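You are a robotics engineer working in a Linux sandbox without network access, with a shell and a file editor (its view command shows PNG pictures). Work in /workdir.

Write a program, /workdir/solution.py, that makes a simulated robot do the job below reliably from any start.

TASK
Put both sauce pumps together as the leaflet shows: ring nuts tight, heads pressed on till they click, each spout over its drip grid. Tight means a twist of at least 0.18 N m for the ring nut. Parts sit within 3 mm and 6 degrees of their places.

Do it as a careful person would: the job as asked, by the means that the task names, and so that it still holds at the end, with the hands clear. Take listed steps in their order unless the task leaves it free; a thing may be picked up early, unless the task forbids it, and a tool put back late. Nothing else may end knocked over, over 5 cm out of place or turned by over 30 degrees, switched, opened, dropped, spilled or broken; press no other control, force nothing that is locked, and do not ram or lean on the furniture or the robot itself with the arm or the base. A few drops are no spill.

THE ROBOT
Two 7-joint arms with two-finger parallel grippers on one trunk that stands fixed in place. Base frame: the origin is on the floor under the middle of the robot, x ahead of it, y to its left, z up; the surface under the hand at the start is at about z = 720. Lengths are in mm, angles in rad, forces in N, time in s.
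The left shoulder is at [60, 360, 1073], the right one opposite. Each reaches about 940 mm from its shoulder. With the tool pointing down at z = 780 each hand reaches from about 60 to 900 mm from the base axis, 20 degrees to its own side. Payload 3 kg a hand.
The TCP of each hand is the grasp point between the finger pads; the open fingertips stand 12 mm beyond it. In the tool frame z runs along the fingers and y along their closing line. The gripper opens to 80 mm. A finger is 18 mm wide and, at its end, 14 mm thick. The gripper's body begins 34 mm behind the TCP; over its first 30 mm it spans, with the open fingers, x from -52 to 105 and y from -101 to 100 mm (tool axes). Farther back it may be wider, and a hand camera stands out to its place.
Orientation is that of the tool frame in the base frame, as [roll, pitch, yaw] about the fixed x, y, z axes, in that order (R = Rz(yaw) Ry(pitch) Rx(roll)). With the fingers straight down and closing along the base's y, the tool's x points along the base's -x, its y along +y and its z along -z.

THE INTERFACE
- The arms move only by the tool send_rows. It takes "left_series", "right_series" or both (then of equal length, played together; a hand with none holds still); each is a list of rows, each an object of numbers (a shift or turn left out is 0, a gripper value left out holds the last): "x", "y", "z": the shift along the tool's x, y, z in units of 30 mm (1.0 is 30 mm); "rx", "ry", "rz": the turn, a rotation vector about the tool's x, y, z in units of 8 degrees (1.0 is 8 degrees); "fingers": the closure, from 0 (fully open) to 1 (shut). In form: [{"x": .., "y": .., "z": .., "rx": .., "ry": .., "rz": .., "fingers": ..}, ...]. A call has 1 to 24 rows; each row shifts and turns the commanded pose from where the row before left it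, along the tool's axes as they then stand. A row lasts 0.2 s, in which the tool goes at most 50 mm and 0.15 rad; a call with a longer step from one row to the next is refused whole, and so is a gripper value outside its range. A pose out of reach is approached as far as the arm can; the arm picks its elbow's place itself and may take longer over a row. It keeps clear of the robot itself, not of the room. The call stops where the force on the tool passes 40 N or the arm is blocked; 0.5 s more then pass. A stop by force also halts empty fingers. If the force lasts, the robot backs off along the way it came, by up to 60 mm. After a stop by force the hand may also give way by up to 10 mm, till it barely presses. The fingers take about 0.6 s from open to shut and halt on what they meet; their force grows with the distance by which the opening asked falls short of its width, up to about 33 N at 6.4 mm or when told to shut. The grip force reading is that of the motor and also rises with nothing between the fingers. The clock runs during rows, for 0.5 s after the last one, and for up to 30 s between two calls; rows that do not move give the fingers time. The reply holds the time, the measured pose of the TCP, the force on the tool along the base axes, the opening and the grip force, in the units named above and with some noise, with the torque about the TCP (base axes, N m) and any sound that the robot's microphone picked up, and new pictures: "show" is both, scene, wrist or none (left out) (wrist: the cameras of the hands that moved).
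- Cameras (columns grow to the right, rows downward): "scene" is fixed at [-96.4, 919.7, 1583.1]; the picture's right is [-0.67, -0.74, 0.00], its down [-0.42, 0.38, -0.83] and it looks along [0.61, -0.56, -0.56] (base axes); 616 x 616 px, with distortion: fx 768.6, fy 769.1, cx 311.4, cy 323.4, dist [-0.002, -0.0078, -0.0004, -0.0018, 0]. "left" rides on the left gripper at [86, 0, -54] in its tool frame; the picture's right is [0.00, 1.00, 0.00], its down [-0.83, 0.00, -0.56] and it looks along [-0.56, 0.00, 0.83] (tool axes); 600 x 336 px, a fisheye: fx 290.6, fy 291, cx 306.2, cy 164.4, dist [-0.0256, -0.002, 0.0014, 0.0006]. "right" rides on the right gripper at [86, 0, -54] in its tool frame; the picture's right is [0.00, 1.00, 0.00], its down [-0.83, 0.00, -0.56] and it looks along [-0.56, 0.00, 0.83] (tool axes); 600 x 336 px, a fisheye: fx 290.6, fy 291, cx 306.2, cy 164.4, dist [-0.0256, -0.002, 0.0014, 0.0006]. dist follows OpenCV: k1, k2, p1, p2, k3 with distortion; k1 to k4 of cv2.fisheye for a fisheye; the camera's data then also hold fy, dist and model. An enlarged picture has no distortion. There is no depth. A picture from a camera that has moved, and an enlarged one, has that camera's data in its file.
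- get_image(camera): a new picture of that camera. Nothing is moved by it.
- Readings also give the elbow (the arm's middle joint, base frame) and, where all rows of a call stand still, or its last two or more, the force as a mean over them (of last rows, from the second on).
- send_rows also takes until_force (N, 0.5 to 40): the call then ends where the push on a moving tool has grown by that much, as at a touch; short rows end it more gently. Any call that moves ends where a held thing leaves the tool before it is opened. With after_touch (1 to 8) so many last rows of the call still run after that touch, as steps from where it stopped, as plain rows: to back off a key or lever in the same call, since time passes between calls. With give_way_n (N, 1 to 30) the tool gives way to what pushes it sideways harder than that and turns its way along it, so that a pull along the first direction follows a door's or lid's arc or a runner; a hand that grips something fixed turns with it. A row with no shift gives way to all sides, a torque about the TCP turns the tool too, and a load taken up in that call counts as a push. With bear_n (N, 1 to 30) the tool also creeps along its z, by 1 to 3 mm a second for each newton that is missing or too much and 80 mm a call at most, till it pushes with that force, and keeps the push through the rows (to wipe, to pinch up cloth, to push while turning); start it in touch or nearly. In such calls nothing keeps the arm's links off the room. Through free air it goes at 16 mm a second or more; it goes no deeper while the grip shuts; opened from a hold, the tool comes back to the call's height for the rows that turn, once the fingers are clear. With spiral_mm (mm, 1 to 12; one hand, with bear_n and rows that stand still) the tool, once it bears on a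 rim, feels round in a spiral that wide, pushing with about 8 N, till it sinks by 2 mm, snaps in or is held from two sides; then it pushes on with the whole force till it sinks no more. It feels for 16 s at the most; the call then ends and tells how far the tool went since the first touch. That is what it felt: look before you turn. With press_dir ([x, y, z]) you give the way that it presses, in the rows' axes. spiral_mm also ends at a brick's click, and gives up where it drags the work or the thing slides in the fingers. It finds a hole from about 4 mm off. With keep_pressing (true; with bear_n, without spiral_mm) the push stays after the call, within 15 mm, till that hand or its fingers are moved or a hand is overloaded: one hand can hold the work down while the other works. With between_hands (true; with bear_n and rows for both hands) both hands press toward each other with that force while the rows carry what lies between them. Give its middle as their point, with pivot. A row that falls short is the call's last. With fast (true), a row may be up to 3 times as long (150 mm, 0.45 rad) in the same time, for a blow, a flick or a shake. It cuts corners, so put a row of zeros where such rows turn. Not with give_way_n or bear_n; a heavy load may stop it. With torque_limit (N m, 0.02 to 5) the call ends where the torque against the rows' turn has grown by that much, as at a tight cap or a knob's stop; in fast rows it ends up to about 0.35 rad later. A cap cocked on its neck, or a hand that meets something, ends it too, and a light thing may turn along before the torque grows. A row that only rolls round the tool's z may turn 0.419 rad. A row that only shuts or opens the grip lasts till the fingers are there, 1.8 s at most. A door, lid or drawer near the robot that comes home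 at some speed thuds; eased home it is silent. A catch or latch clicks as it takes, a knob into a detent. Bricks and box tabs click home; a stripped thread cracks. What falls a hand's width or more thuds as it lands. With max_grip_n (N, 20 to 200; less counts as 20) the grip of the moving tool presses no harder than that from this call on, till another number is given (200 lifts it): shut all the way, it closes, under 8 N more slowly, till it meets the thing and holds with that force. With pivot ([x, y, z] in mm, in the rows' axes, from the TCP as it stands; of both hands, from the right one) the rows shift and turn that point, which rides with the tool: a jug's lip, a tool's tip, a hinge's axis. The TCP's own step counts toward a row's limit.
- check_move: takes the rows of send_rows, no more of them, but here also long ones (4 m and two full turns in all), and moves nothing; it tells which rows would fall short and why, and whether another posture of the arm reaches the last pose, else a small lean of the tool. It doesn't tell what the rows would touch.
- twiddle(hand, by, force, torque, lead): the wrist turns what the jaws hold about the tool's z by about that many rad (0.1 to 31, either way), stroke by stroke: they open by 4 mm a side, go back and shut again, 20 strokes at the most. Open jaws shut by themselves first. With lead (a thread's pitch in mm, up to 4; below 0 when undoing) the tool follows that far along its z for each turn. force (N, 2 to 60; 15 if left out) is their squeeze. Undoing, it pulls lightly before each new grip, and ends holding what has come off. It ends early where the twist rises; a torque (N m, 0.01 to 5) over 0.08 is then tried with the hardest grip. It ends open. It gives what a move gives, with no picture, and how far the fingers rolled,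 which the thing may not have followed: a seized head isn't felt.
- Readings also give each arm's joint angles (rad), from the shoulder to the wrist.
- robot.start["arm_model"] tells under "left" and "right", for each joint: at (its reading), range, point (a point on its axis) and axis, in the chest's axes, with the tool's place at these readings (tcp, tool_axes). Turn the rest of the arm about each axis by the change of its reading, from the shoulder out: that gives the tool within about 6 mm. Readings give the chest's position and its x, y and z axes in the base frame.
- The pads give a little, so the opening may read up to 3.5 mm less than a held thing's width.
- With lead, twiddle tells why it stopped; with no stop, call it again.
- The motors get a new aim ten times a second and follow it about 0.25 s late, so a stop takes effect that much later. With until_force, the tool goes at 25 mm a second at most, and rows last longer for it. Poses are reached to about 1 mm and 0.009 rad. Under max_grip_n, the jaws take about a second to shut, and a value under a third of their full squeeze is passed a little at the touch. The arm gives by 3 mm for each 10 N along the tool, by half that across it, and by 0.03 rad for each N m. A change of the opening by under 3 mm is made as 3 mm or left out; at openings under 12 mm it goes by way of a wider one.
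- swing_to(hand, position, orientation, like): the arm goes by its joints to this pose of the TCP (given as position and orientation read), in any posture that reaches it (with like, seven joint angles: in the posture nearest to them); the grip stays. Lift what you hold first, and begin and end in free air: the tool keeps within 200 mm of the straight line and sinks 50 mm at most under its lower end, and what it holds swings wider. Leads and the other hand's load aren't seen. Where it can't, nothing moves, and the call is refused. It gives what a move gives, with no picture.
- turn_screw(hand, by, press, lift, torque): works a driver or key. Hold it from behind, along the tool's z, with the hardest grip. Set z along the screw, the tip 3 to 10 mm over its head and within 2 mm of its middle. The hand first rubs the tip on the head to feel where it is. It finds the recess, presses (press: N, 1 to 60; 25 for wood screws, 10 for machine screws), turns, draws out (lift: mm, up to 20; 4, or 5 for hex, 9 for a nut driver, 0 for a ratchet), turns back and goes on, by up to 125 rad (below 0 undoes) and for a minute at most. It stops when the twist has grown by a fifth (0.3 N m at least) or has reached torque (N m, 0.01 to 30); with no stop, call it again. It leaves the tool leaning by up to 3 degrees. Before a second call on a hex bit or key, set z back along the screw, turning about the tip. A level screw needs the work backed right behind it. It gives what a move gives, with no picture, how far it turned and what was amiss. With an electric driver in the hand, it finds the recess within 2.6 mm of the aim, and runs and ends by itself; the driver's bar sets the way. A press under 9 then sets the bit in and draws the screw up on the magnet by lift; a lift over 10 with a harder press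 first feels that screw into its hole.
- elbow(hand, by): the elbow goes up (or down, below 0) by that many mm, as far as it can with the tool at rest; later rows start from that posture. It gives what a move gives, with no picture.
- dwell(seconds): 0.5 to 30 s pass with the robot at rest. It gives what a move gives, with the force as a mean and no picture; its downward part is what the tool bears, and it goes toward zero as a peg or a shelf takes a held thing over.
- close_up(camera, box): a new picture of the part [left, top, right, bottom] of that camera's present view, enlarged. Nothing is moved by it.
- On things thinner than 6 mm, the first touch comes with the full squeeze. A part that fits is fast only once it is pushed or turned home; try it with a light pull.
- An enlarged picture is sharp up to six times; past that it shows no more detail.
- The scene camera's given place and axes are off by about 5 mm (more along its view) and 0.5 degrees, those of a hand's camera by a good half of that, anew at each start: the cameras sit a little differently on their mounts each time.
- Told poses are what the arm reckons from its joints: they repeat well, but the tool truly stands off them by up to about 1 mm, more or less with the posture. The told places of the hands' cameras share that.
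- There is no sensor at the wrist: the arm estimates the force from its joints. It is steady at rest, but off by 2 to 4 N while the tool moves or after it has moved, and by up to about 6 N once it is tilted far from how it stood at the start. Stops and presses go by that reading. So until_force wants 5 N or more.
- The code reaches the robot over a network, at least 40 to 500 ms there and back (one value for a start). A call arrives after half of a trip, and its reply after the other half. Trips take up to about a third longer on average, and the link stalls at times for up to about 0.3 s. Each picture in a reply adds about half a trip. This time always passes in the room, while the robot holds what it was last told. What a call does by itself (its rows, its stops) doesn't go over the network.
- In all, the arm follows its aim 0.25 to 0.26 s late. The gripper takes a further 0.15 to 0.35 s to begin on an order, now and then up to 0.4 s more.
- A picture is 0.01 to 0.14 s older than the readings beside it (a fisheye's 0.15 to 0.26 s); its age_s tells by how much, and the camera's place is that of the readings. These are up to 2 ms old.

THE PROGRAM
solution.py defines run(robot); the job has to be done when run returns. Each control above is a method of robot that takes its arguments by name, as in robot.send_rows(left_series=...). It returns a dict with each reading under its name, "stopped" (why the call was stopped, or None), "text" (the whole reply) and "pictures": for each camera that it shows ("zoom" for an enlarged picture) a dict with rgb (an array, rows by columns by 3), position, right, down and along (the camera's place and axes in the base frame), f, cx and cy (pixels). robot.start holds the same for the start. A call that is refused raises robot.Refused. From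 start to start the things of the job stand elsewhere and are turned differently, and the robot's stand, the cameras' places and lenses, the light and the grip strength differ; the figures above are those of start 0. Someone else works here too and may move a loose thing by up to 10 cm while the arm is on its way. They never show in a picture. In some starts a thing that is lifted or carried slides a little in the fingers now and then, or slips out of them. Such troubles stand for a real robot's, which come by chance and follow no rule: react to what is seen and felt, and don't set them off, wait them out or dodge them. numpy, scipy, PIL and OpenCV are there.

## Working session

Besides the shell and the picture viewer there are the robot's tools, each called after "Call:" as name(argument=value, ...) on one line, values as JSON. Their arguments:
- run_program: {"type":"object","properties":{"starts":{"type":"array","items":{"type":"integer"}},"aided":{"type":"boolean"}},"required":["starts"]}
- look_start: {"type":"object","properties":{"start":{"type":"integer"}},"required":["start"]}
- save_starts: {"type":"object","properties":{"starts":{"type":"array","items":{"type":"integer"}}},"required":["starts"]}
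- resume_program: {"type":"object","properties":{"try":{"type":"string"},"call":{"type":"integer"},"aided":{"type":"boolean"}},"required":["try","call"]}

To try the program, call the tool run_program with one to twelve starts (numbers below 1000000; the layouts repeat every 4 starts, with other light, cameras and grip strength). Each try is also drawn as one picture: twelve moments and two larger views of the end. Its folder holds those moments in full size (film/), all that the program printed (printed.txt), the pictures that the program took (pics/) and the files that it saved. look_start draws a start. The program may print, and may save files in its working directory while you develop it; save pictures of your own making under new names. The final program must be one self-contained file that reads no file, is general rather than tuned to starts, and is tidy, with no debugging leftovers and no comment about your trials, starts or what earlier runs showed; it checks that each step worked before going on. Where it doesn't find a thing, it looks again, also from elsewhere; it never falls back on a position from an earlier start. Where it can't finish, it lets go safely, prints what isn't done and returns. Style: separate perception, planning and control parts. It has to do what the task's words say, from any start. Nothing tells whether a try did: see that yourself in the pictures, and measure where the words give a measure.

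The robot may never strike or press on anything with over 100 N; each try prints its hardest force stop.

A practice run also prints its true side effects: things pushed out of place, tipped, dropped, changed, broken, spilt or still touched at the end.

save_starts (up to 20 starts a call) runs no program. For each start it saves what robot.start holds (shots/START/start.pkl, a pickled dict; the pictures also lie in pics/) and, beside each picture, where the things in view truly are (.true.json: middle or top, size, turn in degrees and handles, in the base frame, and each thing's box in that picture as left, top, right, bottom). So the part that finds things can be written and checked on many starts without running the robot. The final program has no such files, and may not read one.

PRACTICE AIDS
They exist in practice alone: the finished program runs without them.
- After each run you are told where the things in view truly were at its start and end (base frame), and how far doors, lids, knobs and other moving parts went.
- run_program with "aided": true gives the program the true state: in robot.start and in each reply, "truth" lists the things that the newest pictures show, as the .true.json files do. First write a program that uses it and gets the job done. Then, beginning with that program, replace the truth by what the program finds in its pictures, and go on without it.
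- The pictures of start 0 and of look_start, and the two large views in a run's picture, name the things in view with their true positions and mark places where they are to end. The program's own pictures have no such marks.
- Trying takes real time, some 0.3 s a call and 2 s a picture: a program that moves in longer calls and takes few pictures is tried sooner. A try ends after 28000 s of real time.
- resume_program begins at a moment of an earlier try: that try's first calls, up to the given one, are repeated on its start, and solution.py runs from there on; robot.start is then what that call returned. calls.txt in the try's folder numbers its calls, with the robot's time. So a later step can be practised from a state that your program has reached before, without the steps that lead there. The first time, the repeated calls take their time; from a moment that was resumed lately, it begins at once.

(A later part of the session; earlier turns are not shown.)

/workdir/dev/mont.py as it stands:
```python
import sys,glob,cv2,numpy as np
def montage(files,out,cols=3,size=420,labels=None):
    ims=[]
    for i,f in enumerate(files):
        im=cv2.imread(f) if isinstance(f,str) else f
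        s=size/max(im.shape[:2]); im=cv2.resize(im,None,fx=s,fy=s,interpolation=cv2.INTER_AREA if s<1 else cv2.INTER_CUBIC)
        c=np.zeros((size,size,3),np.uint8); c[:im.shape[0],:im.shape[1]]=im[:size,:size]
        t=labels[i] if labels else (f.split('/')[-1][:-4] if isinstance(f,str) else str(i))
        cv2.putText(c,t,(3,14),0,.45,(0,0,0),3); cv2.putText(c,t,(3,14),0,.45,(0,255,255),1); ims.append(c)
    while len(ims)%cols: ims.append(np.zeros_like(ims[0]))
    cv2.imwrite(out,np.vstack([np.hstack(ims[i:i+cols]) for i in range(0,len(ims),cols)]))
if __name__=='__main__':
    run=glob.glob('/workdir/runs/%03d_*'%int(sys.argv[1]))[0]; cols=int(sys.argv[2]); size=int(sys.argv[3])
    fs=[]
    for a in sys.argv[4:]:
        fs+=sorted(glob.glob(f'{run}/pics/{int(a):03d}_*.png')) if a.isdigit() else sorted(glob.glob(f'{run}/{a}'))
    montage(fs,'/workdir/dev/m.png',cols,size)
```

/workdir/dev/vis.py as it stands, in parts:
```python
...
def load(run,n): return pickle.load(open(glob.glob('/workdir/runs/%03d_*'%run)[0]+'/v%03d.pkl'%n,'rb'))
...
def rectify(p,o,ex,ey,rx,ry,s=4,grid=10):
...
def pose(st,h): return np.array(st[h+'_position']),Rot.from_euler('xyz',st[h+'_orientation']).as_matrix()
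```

Call:
run_program(starts=[0], aided=true)

```text
start 0: the program ran to its end; ended at 38 s after 61 calls; force stops 0; side effects: none; picture: runs/006_start0/film.png
truly, at the start (base frame, mm): sauce station middle [767.0, 184.0, 769.0], turned -87.0 degrees; drip grid middle [618.0, 369.0, 730.0], turned -89.0 degrees; pump lid middle [864.0, 407.0, 738.0], turned -76.0 degrees; pump barrel middle [858.0, 547.0, 769.0], turned -106.0 degrees; valve ball middle [590.0, 227.0, 738.0], turned -100.0 degrees; spring middle [775.0, -67.0, 748.0], turned -104.0 degrees; plunger middle [733.0, 469.0, 762.0], turned -91.0 degrees; portion collar middle [755.0, 16.0, 729.0], turned -83.0 degrees; drip grid middle [617.0, 45.0, 730.0], turned -71.0 degrees; pump lid middle [866.0, -31.0, 738.0], turned -95.0 degrees; pump barrel middle [853.0, -172.0, 769.0], turned -101.0 degrees; valve ball middle [582.0, 184.0, 738.0], turned -100.0 degrees; spring middle [711.0, -128.0, 748.0], turned -108.0 degrees; plunger middle [796.0, 568.0, 762.0], turned -99.0 degrees; portion collar middle [715.0, 33.0, 729.0], turned -85.0 degrees; ring nut middle [714.0, 388.0, 736.0], turned -116.0 degrees
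truly, at the end (base frame, mm): sauce station middle [767.0, 184.0, 769.0], turned -87.0 degrees; drip grid middle [618.0, 369.0, 730.0], turned -89.0 degrees; pump lid middle [864.0, 407.0, 738.0], turned -76.0 degrees; pump barrel middle [858.0, 547.0, 769.0], turned -106.0 degrees; valve ball middle [590.0, 227.0, 738.0], turned -100.0 degrees; spring middle [775.0, -67.0, 748.0], turned -104.0 degrees; plunger middle [733.0, 469.0, 762.0], turned -91.0 degrees; portion collar middle [755.0, 16.0, 729.0], turned -83.0 degrees; drip grid middle [617.0, 45.0, 730.0], turned -71.0 degrees; pump lid middle [866.0, -31.0, 738.0], turned -95.0 degrees; pump barrel middle [853.0, -172.0, 769.0], turned -101.0 degrees; valve ball middle [582.0, 184.0, 738.0], turned -100.0 degrees; spring middle [711.0, -128.0, 748.0], turned -108.0 degrees; plunger middle [796.0, 568.0, 762.0], turned -99.0 degrees; portion collar middle [715.0, 33.0, 729.0], turned -85.0 degrees; ring nut middle [714.0, 388.0, 736.0], turned -116.0 degrees
e from here)', 'pictures': {}}
1 move left [809.12 407.   870.02] err [ 0.18  0.   -0.32] [-0.21  0.42  0.02] F [0.0, 0.1, -1.8] w 79.9 None t 3.1 
3 move left [803.12 547.   901.02] err [-0.42 -1.    0.38] [ 0.09 -0.16 -0.08] F [-3.2, 0.5, 0.2] w 79.9 None t 4.5 
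5 move left [678.12 469.   894.02] err [-0.62  0.5  -0.52] [ 0.26 -0.33  0.06] F [-1.1, 0.5, 1.0] w 79.9 None t 6.1 
7 move left [659.12 388.   868.02] err [ 0.18  0.5  -0.02] [-0.09  0.07  0.2 ] F [-0.5, 2.1, 2.6] w 79.9 None t 7.4 
9 move left [605.12 480.   867.02] err [ 0.58 -0.1   0.48] [-0.32  0.13  0.01] F [0.0, 1.9, 1.1] w 79.9 None t 8.6 
11 move left [563.12 369.   862.02] err [-0.72  0.   -0.42] [ 0.2  -0.27 -0.3 ] F [-2.0, 2.6, -1.0] w 79.9 None t 9.9 
13 move left [531.12 205.   870.02] err [ 0.88  0.3  -0.62] [ 0.32  0.42 -0.18] F [-1.0, 0.6, 1.1] w 79.9 None t 11.5 
16 move left [700 200 960] err [-0.7  0.9  1.2] [-0.32 -0.    0.09] F [-1.2, 1.9, -0.2] w 79.9 None t 13.2 
17 move left [ 707.22  184.   1022.96] err [-0.42  0.1   0.54] [-0.09 -0.32  0.11] F [-0.6, 0.0, 0.3] w 79.9 None t 14.2 
21 move left [ 700  184 1000] err [ 0.2 -0.3 -1. ] [-0.03  0.17  0.21] F [-1.1, 0.8, 3.2] w 79.9 None t 15.4 
22 move left [584.41 184.   946.54] err [-0.41  1.3  -0.44] [ 0.29 -0.21 -0.18] F [0.7, 2.8, -2.0] w 79.9 None t 16.9 
25 move left [ 600  400 1000] err [ 0.2 -0.7  0.4] [ 0.03  0.17 -0.09] F [-1.9, -0.3, 0.4] w 79.9 None t 18.9 
26 move left [591.42 469.   859.56] err [-0.02 -0.5  -0.56] [-0.08  0.16  0.15] F [-2.3, 1.5, -0.9] w 79.9 None t 21.7 
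28 move left [518.42 480.   832.56] err [ 0.58 -1.   -0.46] [-0.08  0.16  0.15] F [-1.3, 1.3, -1.7] w 79.9 None t 22.9 
30 move left [716.42 547.   866.56] err [-1.02  1.2   0.54] [ 0.26 -0.18  0.09] F [-1.8, 0.4, -0.3] w 79.9 None t 25.5 
32 move left [722.42 407.   835.56] err [-0.12 -1.3   0.74] [-0.07 -0.01 -0.26] F [-0.8, 0.2, -1.7] w 79.9 None t 27.1 
34 move left [ 600  400 1000] err [ 0.4  0.5 -0.3] [-0.03 -0.11 -0.02] F [-1.6, 0.4, 2.0] w 79.9 None t 29.7 
35 move right [ 656.12 -128.    880.02] err [-0.02  0.6  -0.22] [-0.21  0.01  0.19] F [-2.1, 1.3, -0.5] w 79.9 None t 32.0 
37 move right [680.12  25.   861.02] err [ 0.08 -0.5   0.68] [0.09 0.02 0.04] F [-2.5, 0.0, -1.4] w 79.9 None t 33.6 
39 move right [ 565.12 -100.    867.02] err [0.38 2.1  0.68] [ 0.09 -0.1   0.04] F [-0.7, 0.5, -0.2] w 79.9 None t 36.0 
41 move right [ 798.12 -172.    901.02] err [-0.52 -1.6  -0.82] [0.21 0.07 0.05] F [-1.1, 0.6, 0.7] w 79.9 None t 38.1
```

```bash
cd /workdir/dev; cut -c1-330 ../runs/006_start0/printed.txt | head -19; ls ../runs/006_start0/pics | grep png | tr '\n' ' '; ls ../runs/006_start0/*.pkl | xargs -n1 basename | tr '\n' ' '; python3 mont.py 6 3 500 20 22 24 26 28 30
```

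```text
0 750 left hand would fall short: row 2 (row 2: the arm is stretched; short by 151.0 mm and 0.0 rad; no clear posture reaches the last pose from here)
0 850 left hand would fall short: row 2 (row 2: the arm is stretched; short by 142.0 mm and 0.0 rad; no clear posture reaches the last pose from here)
0 920 left hand would fall short: row 2 (row 2: the arm is stretched; short by 144.0 mm and 0.0 rad; no clear posture reaches the last pose from here)
10 750 left hand would fall short: row 2 (row 2: the arm is stretched; short by 120.0 mm and 0.0 rad; no clear posture reaches the last pose from here)
10 850 left hand would fall short: row 2 (row 2: the arm is stretched; short by 108.0 mm and 0.0 rad; no clear posture reaches the last pose from here)
10 920 left hand would fall short: row 2 (row 2: the arm is stretched; short by 108.0 mm and 0.0 rad; no clear posture reaches the last pose from here)
20 750 left hand would fall short: row 2 (row 2: the arm is stretched; short by 94.0 mm and 0.0 rad; no clear posture reaches the last pose from here)
20 850 left hand would fall short: row 2 (row 2: the arm is stretched; short by 80.0 mm and 0.0 rad; no clear posture reaches the last pose from here)
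20 920 left hand would fall short: row 2 (row 2: the arm is stretched; short by 76.0 mm and 0.0 rad; no clear posture reaches the last pose from here)
30 750 left hand would fall short: row 2 (row 2: the arm is stretched; short by 75.0 mm and 0.0 rad; no clear posture reaches the last pose from here)
30 850 left hand would fall short: row 2 (row 2: the arm is stretched; short by 55.0 mm and 0.0 rad; no clear posture reaches the last pose from here)
30 920 left hand would fall short: row 2 (row 2: the arm is stretched; short by 50.0 mm and 0.0 rad; no clear posture reaches the last pose from here)
40 750 left hand would fall short: row 2 (row 2: the arm is stretched; short by 64.0 mm and 0.0 rad; no clear posture reaches the last pose from here)
40 850 left hand would fall short: row 2 (row 2: the arm is stretched; short by 39.0 mm and 0.0 rad; no clear posture reaches the last pose from here)
40 920 left hand would fall short: row 2 (row 2: the arm is stretched; short by 32.0 mm and 0.0 rad; no clear posture reaches the last pose from here)
50 750 left hand would fall short: row 2 (row 2: joint 2 at its end (1 is at the shoulder); short by 63.0 mm and 0.0 rad; no clear posture reaches the last pose from here)
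50 850 left hand would fall short: row 2 (row 2: the arm is stretched; short by 31.0 mm and 0.0 rad; no clear posture reaches the last pose from here)
50 920 left hand would fall short: row 2 (row 2: the arm is stretched; short by 21.0 mm and 0.0 rad; no clear posture reaches the last pose from here)
{'stopped': None, 'text': 'left hand would fall short: row 2 (row 2: the arm is stretched; short by 21.0 mm and 0.0 rad; no clear posture reaches the last pose from here)', 'left hand would fall short': 'row 2 (row 2: the arm is stretched; short by 21.0 mm and 0.0 rad; no clear posture reaches the last pose from here)', 'picture
000_left.png 000_right.png 000_scene.png 020_zoom.png 022_zoom.png 025_zoom.png 027_zoom.png 029_zoom.png 031_zoom.png 034_zoom.png 035_left.png 038_zoom.png 039_zoom.png 040_zoom.png 044_zoom.png 045_zoom.png 048_zoom.png 051_zoom.png 053_zoom.png 055_zoom.png 059_zoom.png 061_zoom.png 064_zoom.png 066_zoom.png 067_right.png v002.pkl v004.pkl v006.pkl v008.pkl v010.pkl v012.pkl v014.pkl v015.pkl v018.pkl v019.pkl v020.pkl v023.pkl v024.pkl v027.pkl v029.pkl v031.pkl v033.pkl v036.pkl v038.pkl v040.pkl v042.pkl v043.pkl 
```

View /workdir/dev/m.png

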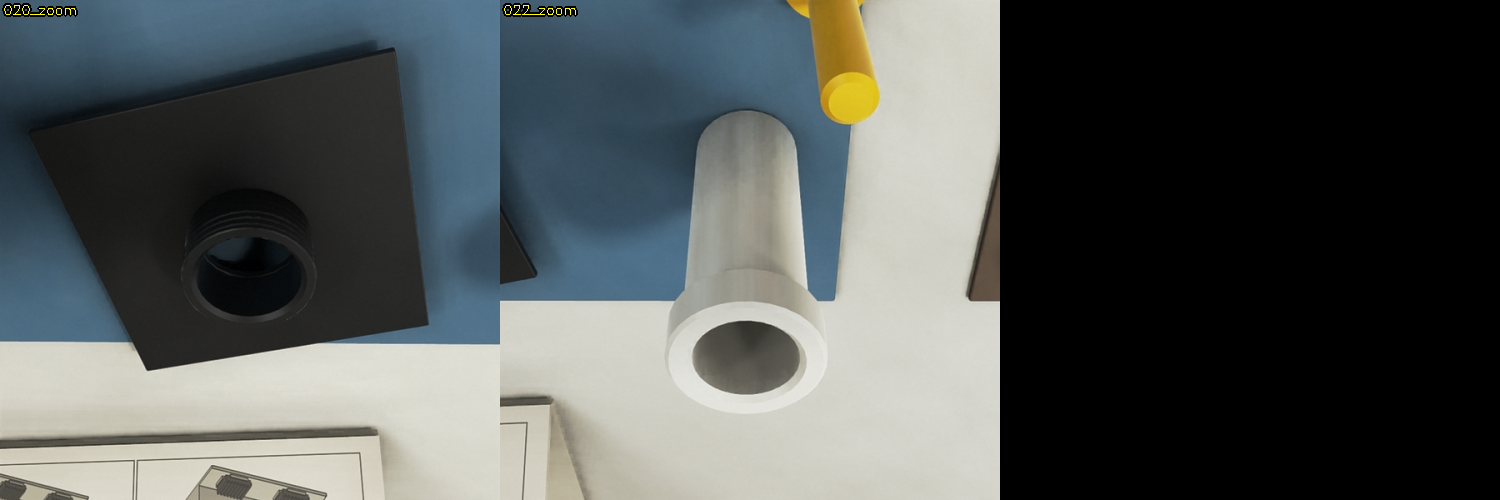

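```bash
cd /workdir/dev; cat > mv.py <<'E'
import sys
from vis import *
from mont import montage
run=int(sys.argv[1]); ns=[int(a) for a in sys.argv[4:]]
montage([load(run,n)['pic']['rgb'][...,::-1].copy() for n in ns],'/workdir/dev/m.png',int(sys.argv[2]),int(sys.argv[3]),[str(n) for n in ns])
E
python3 mv.py 6 4 400 6 8 10 12 14 36 38 40 27 29 31 33; cp m.png m2.png; python3 mv.py 6 3 500 18 19 20 23 24 42
```

```text
(no output)
```

View /workdir/dev/m2.png

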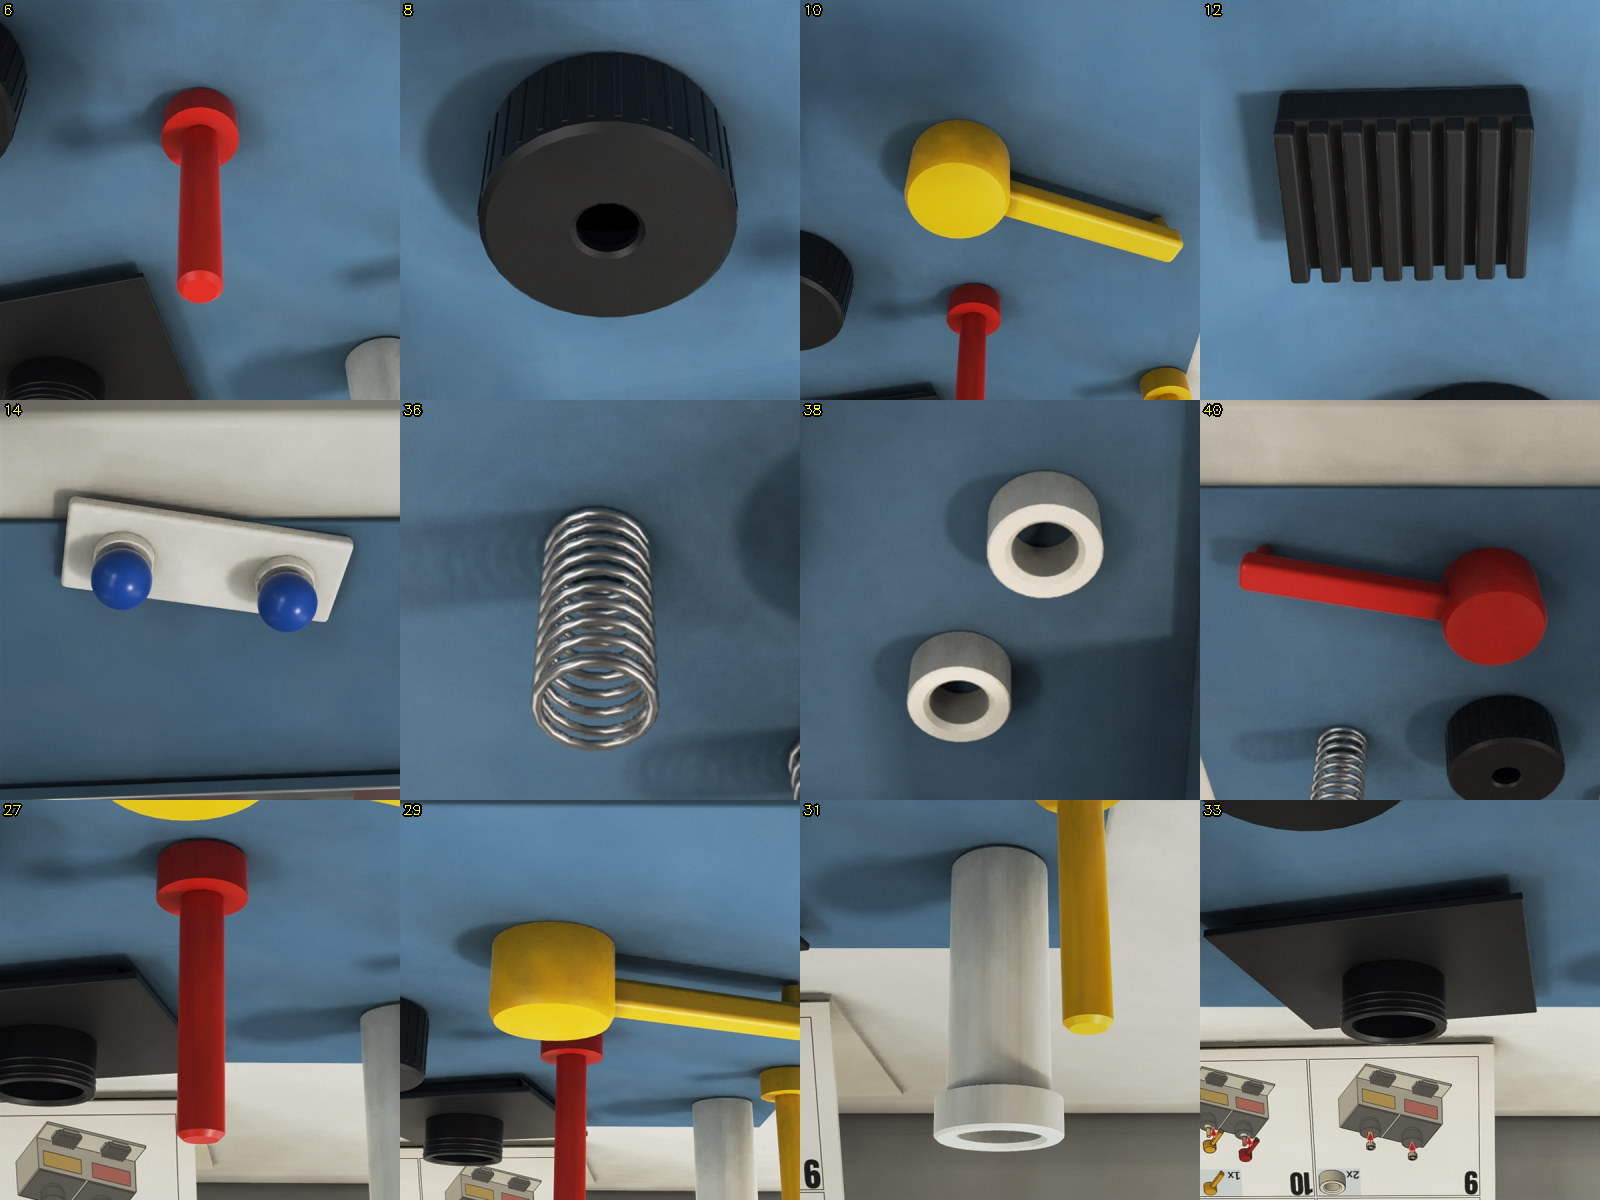

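View /workdir/dev/m.png

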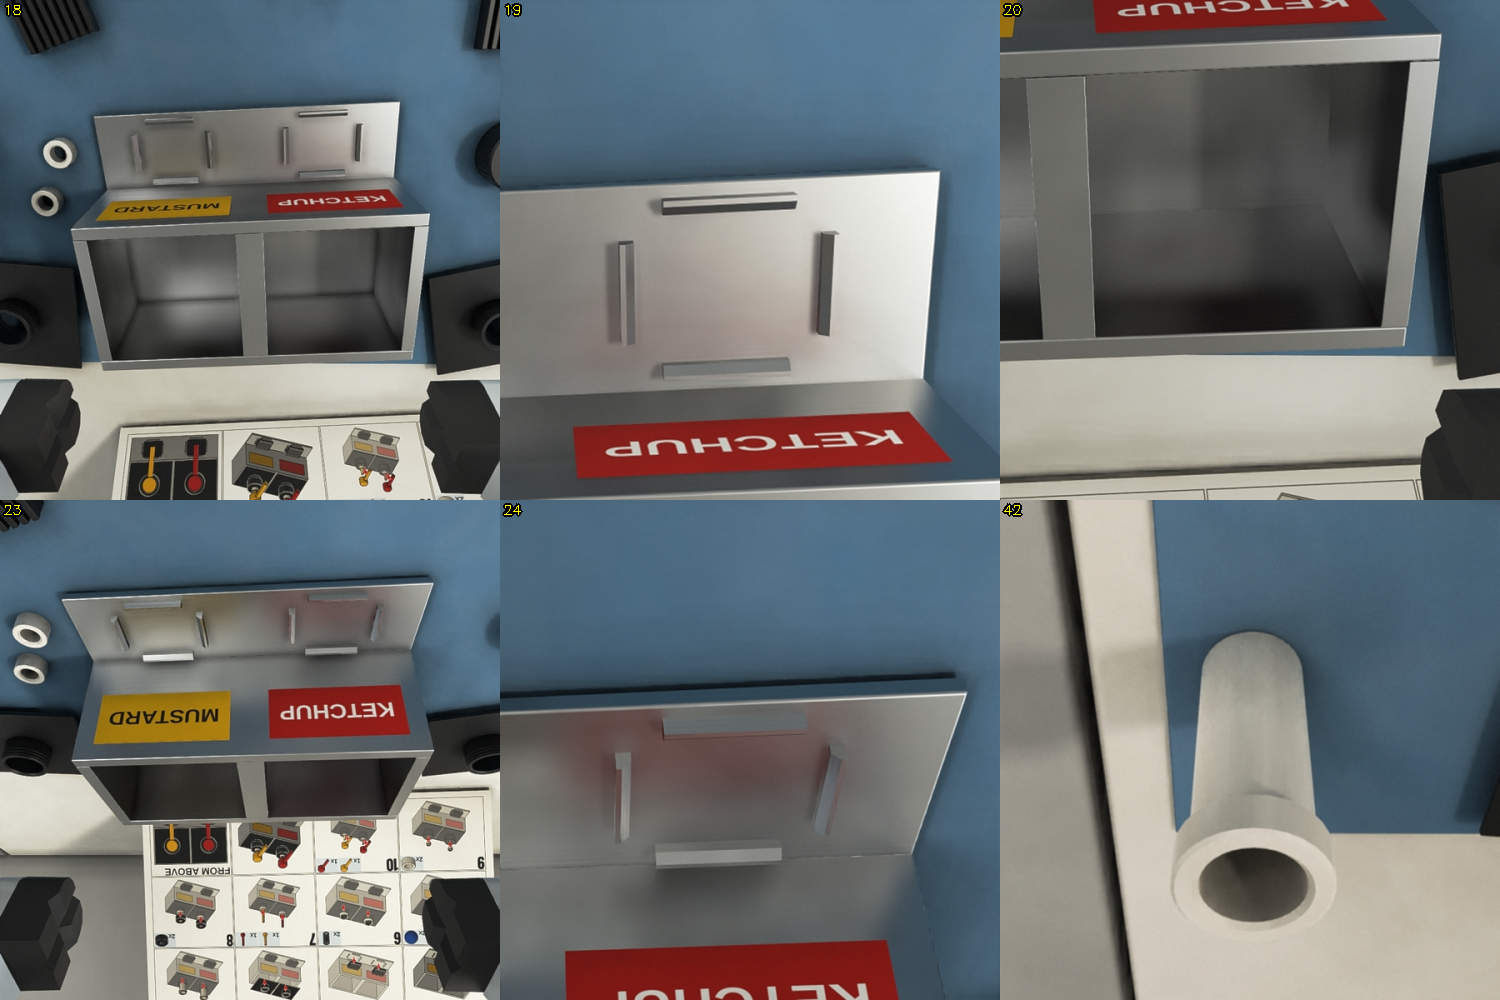

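```bash
cd /workdir/dev; python3 - <<'E'
from vis import *
seen={}
for n in [2,4,6,8,10,12,14,15,29,36,38,40,43]:
    a=load(6,n); print(n,len(a['truth']),end='; ')
    for t in a['truth']: seen[(t['name'],tuple(t['centre']))]=t
print()
for k in sorted(seen): print(seen[k])
yaw=np.radians(-87+90); ex=np.array([np.cos(yaw),np.sin(yaw),0]); ey=np.array([-np.sin(yaw),np.cos(yaw),0])
a=load(6,18); i1=rectify(a['pic'],[767,184,815],ey,ex,(-130,130),(-50,100),3)
a=load(6,19); i2=rectify(a['pic'],[767,184,726],ey,ex,(0,130),(-95,-20),6)
a=load(6,23); i3=rectify(a['pic'],np.array([767,184,723])+ex*-27,ey,[0,0,-1],(-130,130),(-100,50),3)
a=load(6,24); i4=rectify(a['pic'],[767,184,726],ey,ex,(0,130),(-95,-20),6)
cv2.imwrite('m.png',np.vstack([np.hstack([i1,i2]),np.hstack([i3,i4])]))
E
```

```text
2 16; 4 16; 6 16; 8 16; 10 16; 12 16; 14 16; 15 16; 29 16; 36 16; 38 16; 40 16; 43 16; 
{'name': 'drip grid', 'centre': [617.0, 45.0, 730.0], 'size': [50.0, 40.0, 15.0], 'yaw': -71.0, 'tilt': 0, 'foot_top_z': [723.0, 738.0]}
{'name': 'drip grid', 'centre': [618.0, 369.0, 730.0], 'size': [50.0, 40.0, 15.0], 'yaw': -89.0, 'tilt': 0, 'foot_top_z': [723.0, 738.0]}
{'name': 'plunger', 'centre': [733.0, 469.0, 762.0], 'size': [25.0, 25.0, 78.0], 'yaw': -91.0, 'tilt': 0, 'foot_top_z': [723.0, 801.0]}
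{'name': 'plunger', 'centre': [796.0, 568.0, 762.0], 'size': [25.0, 25.0, 78.0], 'yaw': -99.0, 'tilt': 0, 'foot_top_z': [723.0, 801.0]}
{'name': 'portion collar', 'centre': [715.0, 33.0, 729.0], 'size': [22.0, 22.0, 12.0], 'yaw': -85.0, 'tilt': 0, 'foot_top_z': [723.0, 735.0]}
{'name': 'portion collar', 'centre': [755.0, 16.0, 729.0], 'size': [22.0, 22.0, 12.0], 'yaw': -83.0, 'tilt': 0, 'foot_top_z': [723.0, 735.0]}
{'name': 'pump barrel', 'centre': [853.0, -172.0, 769.0], 'size': [39.0, 39.0, 92.0], 'yaw': -101.0, 'tilt': 0, 'foot_top_z': [723.0, 815.0]}
{'name': 'pump barrel', 'centre': [858.0, 547.0, 769.0], 'size': [39.0, 39.0, 92.0], 'yaw': -106.0, 'tilt': 0, 'foot_top_z': [723.0, 815.0]}
{'name': 'pump lid', 'centre': [864.0, 407.0, 738.0], 'size': [110.0, 110.0, 31.0], 'yaw': -76.0, 'tilt': 0, 'foot_top_z': [723.0, 754.0]}
{'name': 'pump lid', 'centre': [866.0, -31.0, 738.0], 'size': [110.0, 110.0, 31.0], 'yaw': -95.0, 'tilt': 0, 'foot_top_z': [723.0, 754.0]}
{'name': 'ring nut', 'centre': [714.0, 388.0, 736.0], 'size': [52.0, 52.0, 26.0], 'yaw': -116.0, 'tilt': 0, 'foot_top_z': [723.0, 749.0]}
{'name': 'sauce station', 'centre': [767.0, 184.0, 769.0], 'size': [232.0, 174.0, 92.0], 'yaw': -87.0, 'tilt': 0, 'foot_top_z': [723.0, 815.0]}
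{'name': 'spring', 'centre': [711.0, -128.0, 748.0], 'size': [24.0, 24.0, 50.0], 'yaw': -108.0, 'tilt': 0, 'foot_top_z': [723.0, 773.0]}
{'name': 'spring', 'centre': [775.0, -67.0, 748.0], 'size': [24.0, 24.0, 50.0], 'yaw': -104.0, 'tilt': 0, 'foot_top_z': [723.0, 773.0]}
{'name': 'valve ball', 'centre': [582.0, 184.0, 738.0], 'size': [16.0, 16.0, 16.0], 'yaw': -100.0, 'tilt': 0, 'foot_top_z': [730.0, 746.0]}
{'name': 'valve ball', 'centre': [590.0, 227.0, 738.0], 'size': [16.0, 16.0, 16.0], 'yaw': -100.0, 'tilt': 0, 'foot_top_z': [730.0, 746.0]}
```

View /workdir/dev/m.png

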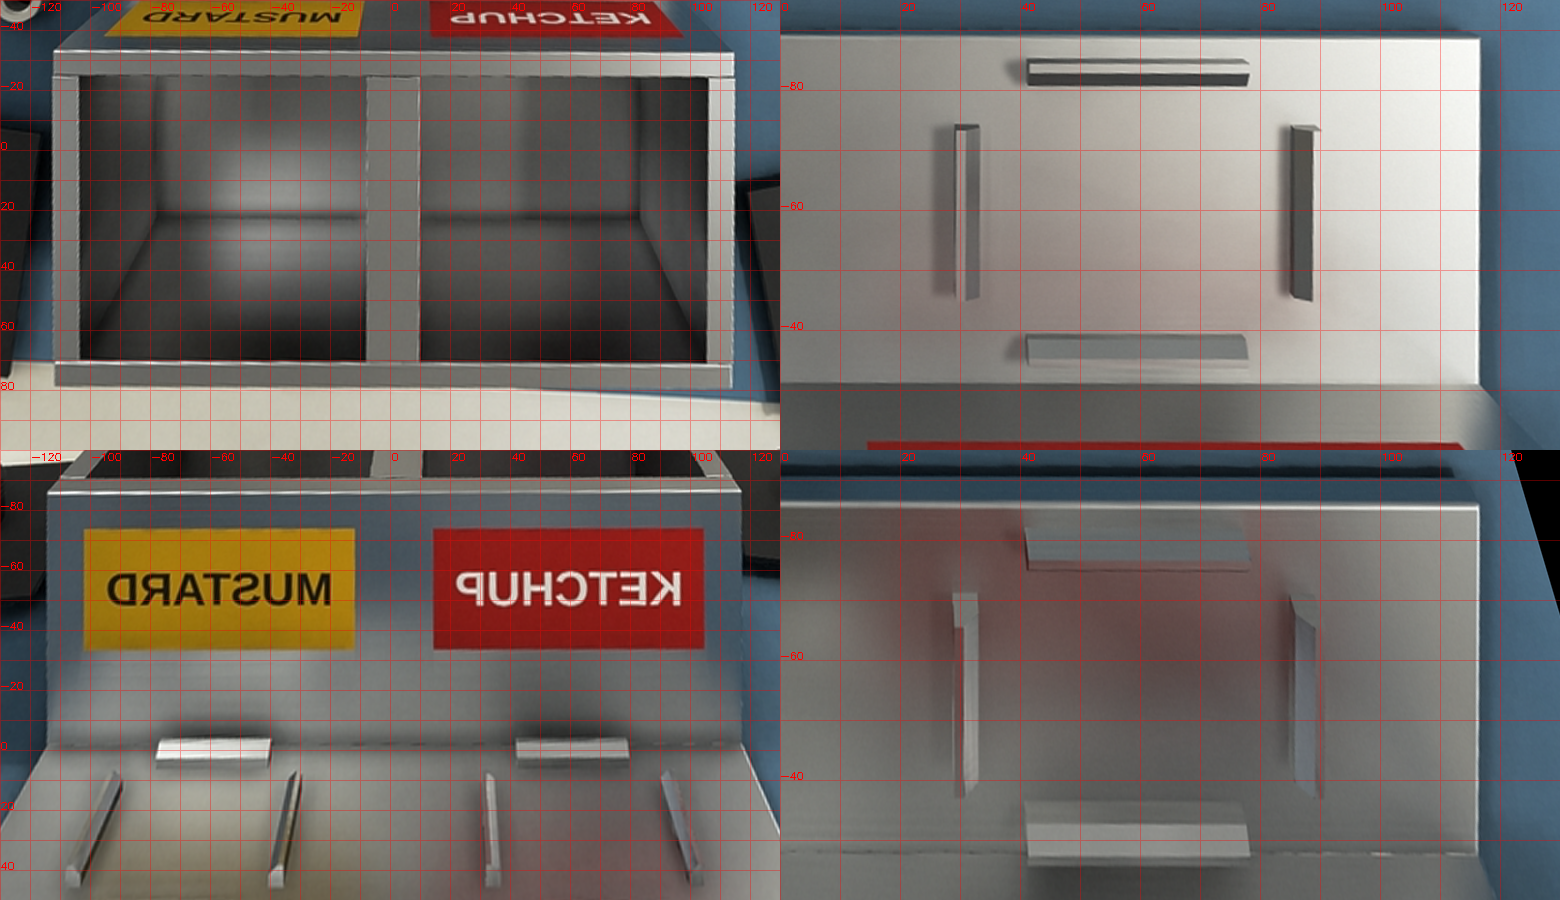

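Call:
save_starts(starts=[8,9,10,11,12,13,14,15,16,17,18,19])

```text
shots/8: start.pkl, pics/000_scene.true.json, pics/000_right.true.json, pics/000_left.true.json
shots/9: start.pkl, pics/000_scene.true.json, pics/000_right.true.json, pics/000_left.true.json
shots/10: start.pkl, pics/000_scene.true.json, pics/000_right.true.json, pics/000_left.true.json
shots/11: start.pkl, pics/000_scene.true.json, pics/000_right.true.json, pics/000_left.true.json
shots/12: start.pkl, pics/000_scene.true.json, pics/000_right.true.json, pics/000_left.true.json
shots/13: start.pkl, pics/000_scene.true.json, pics/000_right.true.json, pics/000_left.true.json
shots/14: start.pkl, pics/000_scene.true.json, pics/000_right.true.json, pics/000_left.true.json
shots/15: start.pkl, pics/000_scene.true.json, pics/000_right.true.json, pics/000_left.true.json
shots/16: start.pkl, pics/000_scene.true.json, pics/000_right.true.json, pics/000_left.true.json
shots/17: start.pkl, pics/000_scene.true.json, pics/000_right.true.json, pics/000_left.true.json
shots/18: start.pkl, pics/000_scene.true.json, pics/000_right.true.json, pics/000_left.true.json
shots/19: start.pkl, pics/000_scene.true.json, pics/000_right.true.json, pics/000_left.true.json
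```

```bash
cd /workdir/dev; python3 - <<'E'
from vis import *
ims=[]
for s in range(20):
    d=pickle.load(open(f'../shots/{s}/start.pkl','rb'))
    c=d['pictures']['left']; p,R=pose(d,'left'); c2=d['pictures']['right']; p2,R2=pose(d,'right')
    if s<10: print(s,p,p2,R.T@(c['position']-p),R.T@c['along'],c['f'],c['cx'],c['cy'],c['dist'],R2.T@(c2['position']-p2),c2['f'],d['pictures']['scene']['position'],d['chest position'])
    ims.append(cv2.resize(c['rgb'][...,::-1],(400,224),interpolation=cv2.INTER_AREA))
cv2.imwrite('m.png',np.vstack([np.hstack(ims[i:i+4]) for i in range(0,20,4)]))
E
```

```text
0 [ 586.6  283.8 1036.6] [ 616.5 -226.1 1022.8] [ 86.     1.17 -53.  ] [-0.56 -0.    0.83] 290.6 306.2 164.4 [-0.03 -0.    0.    0.  ] [ 86.79  -0.4  -53.87] 290.6 [ -96.4  919.7 1583.1] [-0.1, -0.1, 1073.0]
1 [ 569.9  314.3 1057.6] [ 486.  -197.2 1073.8] [ 85.     0.46 -53.  ] [-0.56 -0.    0.83] 290.6 306.2 164.4 [-0.03 -0.    0.    0.  ] [ 87.     0.63 -54.  ] 290.6 [ 239.1 1088.7 1755.3] [-0.0, -0.1, 1073.1]
2 [ 534.1  242.  1100.8] [ 670.7 -190.6 1026. ] [ 85.     0.18 -53.  ] [-0.56  0.    0.83] 290.6 306.2 164.4 [-0.03 -0.    0.    0.  ] [ 87.1    0.38 -53.8 ] 290.6 [ 273.6 1203.4 1565.8] [-0.0, -0.1, 1072.8]
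3 [ 521.4  345.9 1095.2] [ 554.1 -152.1 1068.3] [ 84.99  -0.7  -53.37] [-0.56  0.    0.83] 290.6 306.2 164.4 [-0.03 -0.    0.    0.  ] [ 86.5    1.21 -53.6 ] 290.6 [  17.5 1016.1 1547.7] [0.1, -0.0, 1073.1]
4 [ 604.1  264.9 1058.9] [ 646.1 -198.2 1016. ] [ 87.51  -0.79 -53.02] [-0.56  0.    0.83] 290.6 306.2 164.4 [-0.03 -0.    0.    0.  ] [ 84.7   -0.02 -53.6 ] 290.6 [ 318.2  868.7 1386.7] [-0.0, -0.3, 1073.0]
5 [ 431.4  277.8 1055.1] [ 505.4 -118.7 1031.9] [ 86.5   -1.55 -52.93] [-0.56 -0.    0.83] 290.6 306.2 164.4 [-0.03 -0.    0.    0.  ] [ 86.3    0.75 -53.1 ] 290.6 [ 541.9 -365.6 1681.5] [0.0, -0.1, 1073.2]
6 [ 566.   335.  1100.8] [ 505.7 -105.4 1070.6] [ 85.7    1.06 -53.  ] [-0.56 -0.    0.83] 290.6 306.2 164.4 [-0.03 -0.    0.    0.  ] [ 87.3   -0.23 -53.5 ] 290.6 [ 438.3  -44.2 1774.7] [-0.2, 0.1, 1073.0]
7 [ 505.3  303.3 1075.3] [ 622.6 -189.6 1008.1] [ 84.9  -0.6 -53.3] [-0.56  0.    0.83] 290.6 306.2 164.4 [-0.03 -0.    0.    0.  ] [ 88.9    0.97 -52.4 ] 290.6 [ 640.7  744.2 1614.2] [0.0, 0.1, 1073.1]
8 [ 612.5  269.5 1006.4] [ 575.  -114.6  995.7] [ 87.7    0.27 -52.8 ] [-0.56 -0.    0.83] 290.6 306.2 164.4 [-0.03 -0.    0.    0.  ] [ 85.3   -1.07 -53.8 ] 290.6 [ 184.3 1166.7 1521.4] [-0.2, -0.1, 1073.0]
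9 [ 483.8  340.5 1073.6] [ 510.8 -128.2  996.2] [ 85.2  -0.8 -53.2] [-0.56  0.    0.83] 290.6 306.2 164.4 [-0.03 -0.    0.    0.  ] [ 86.61   1.01 -53.83] 290.6 [ 384.6  883.5 1503.1] [0.0, 0.1, 1073.1]
```

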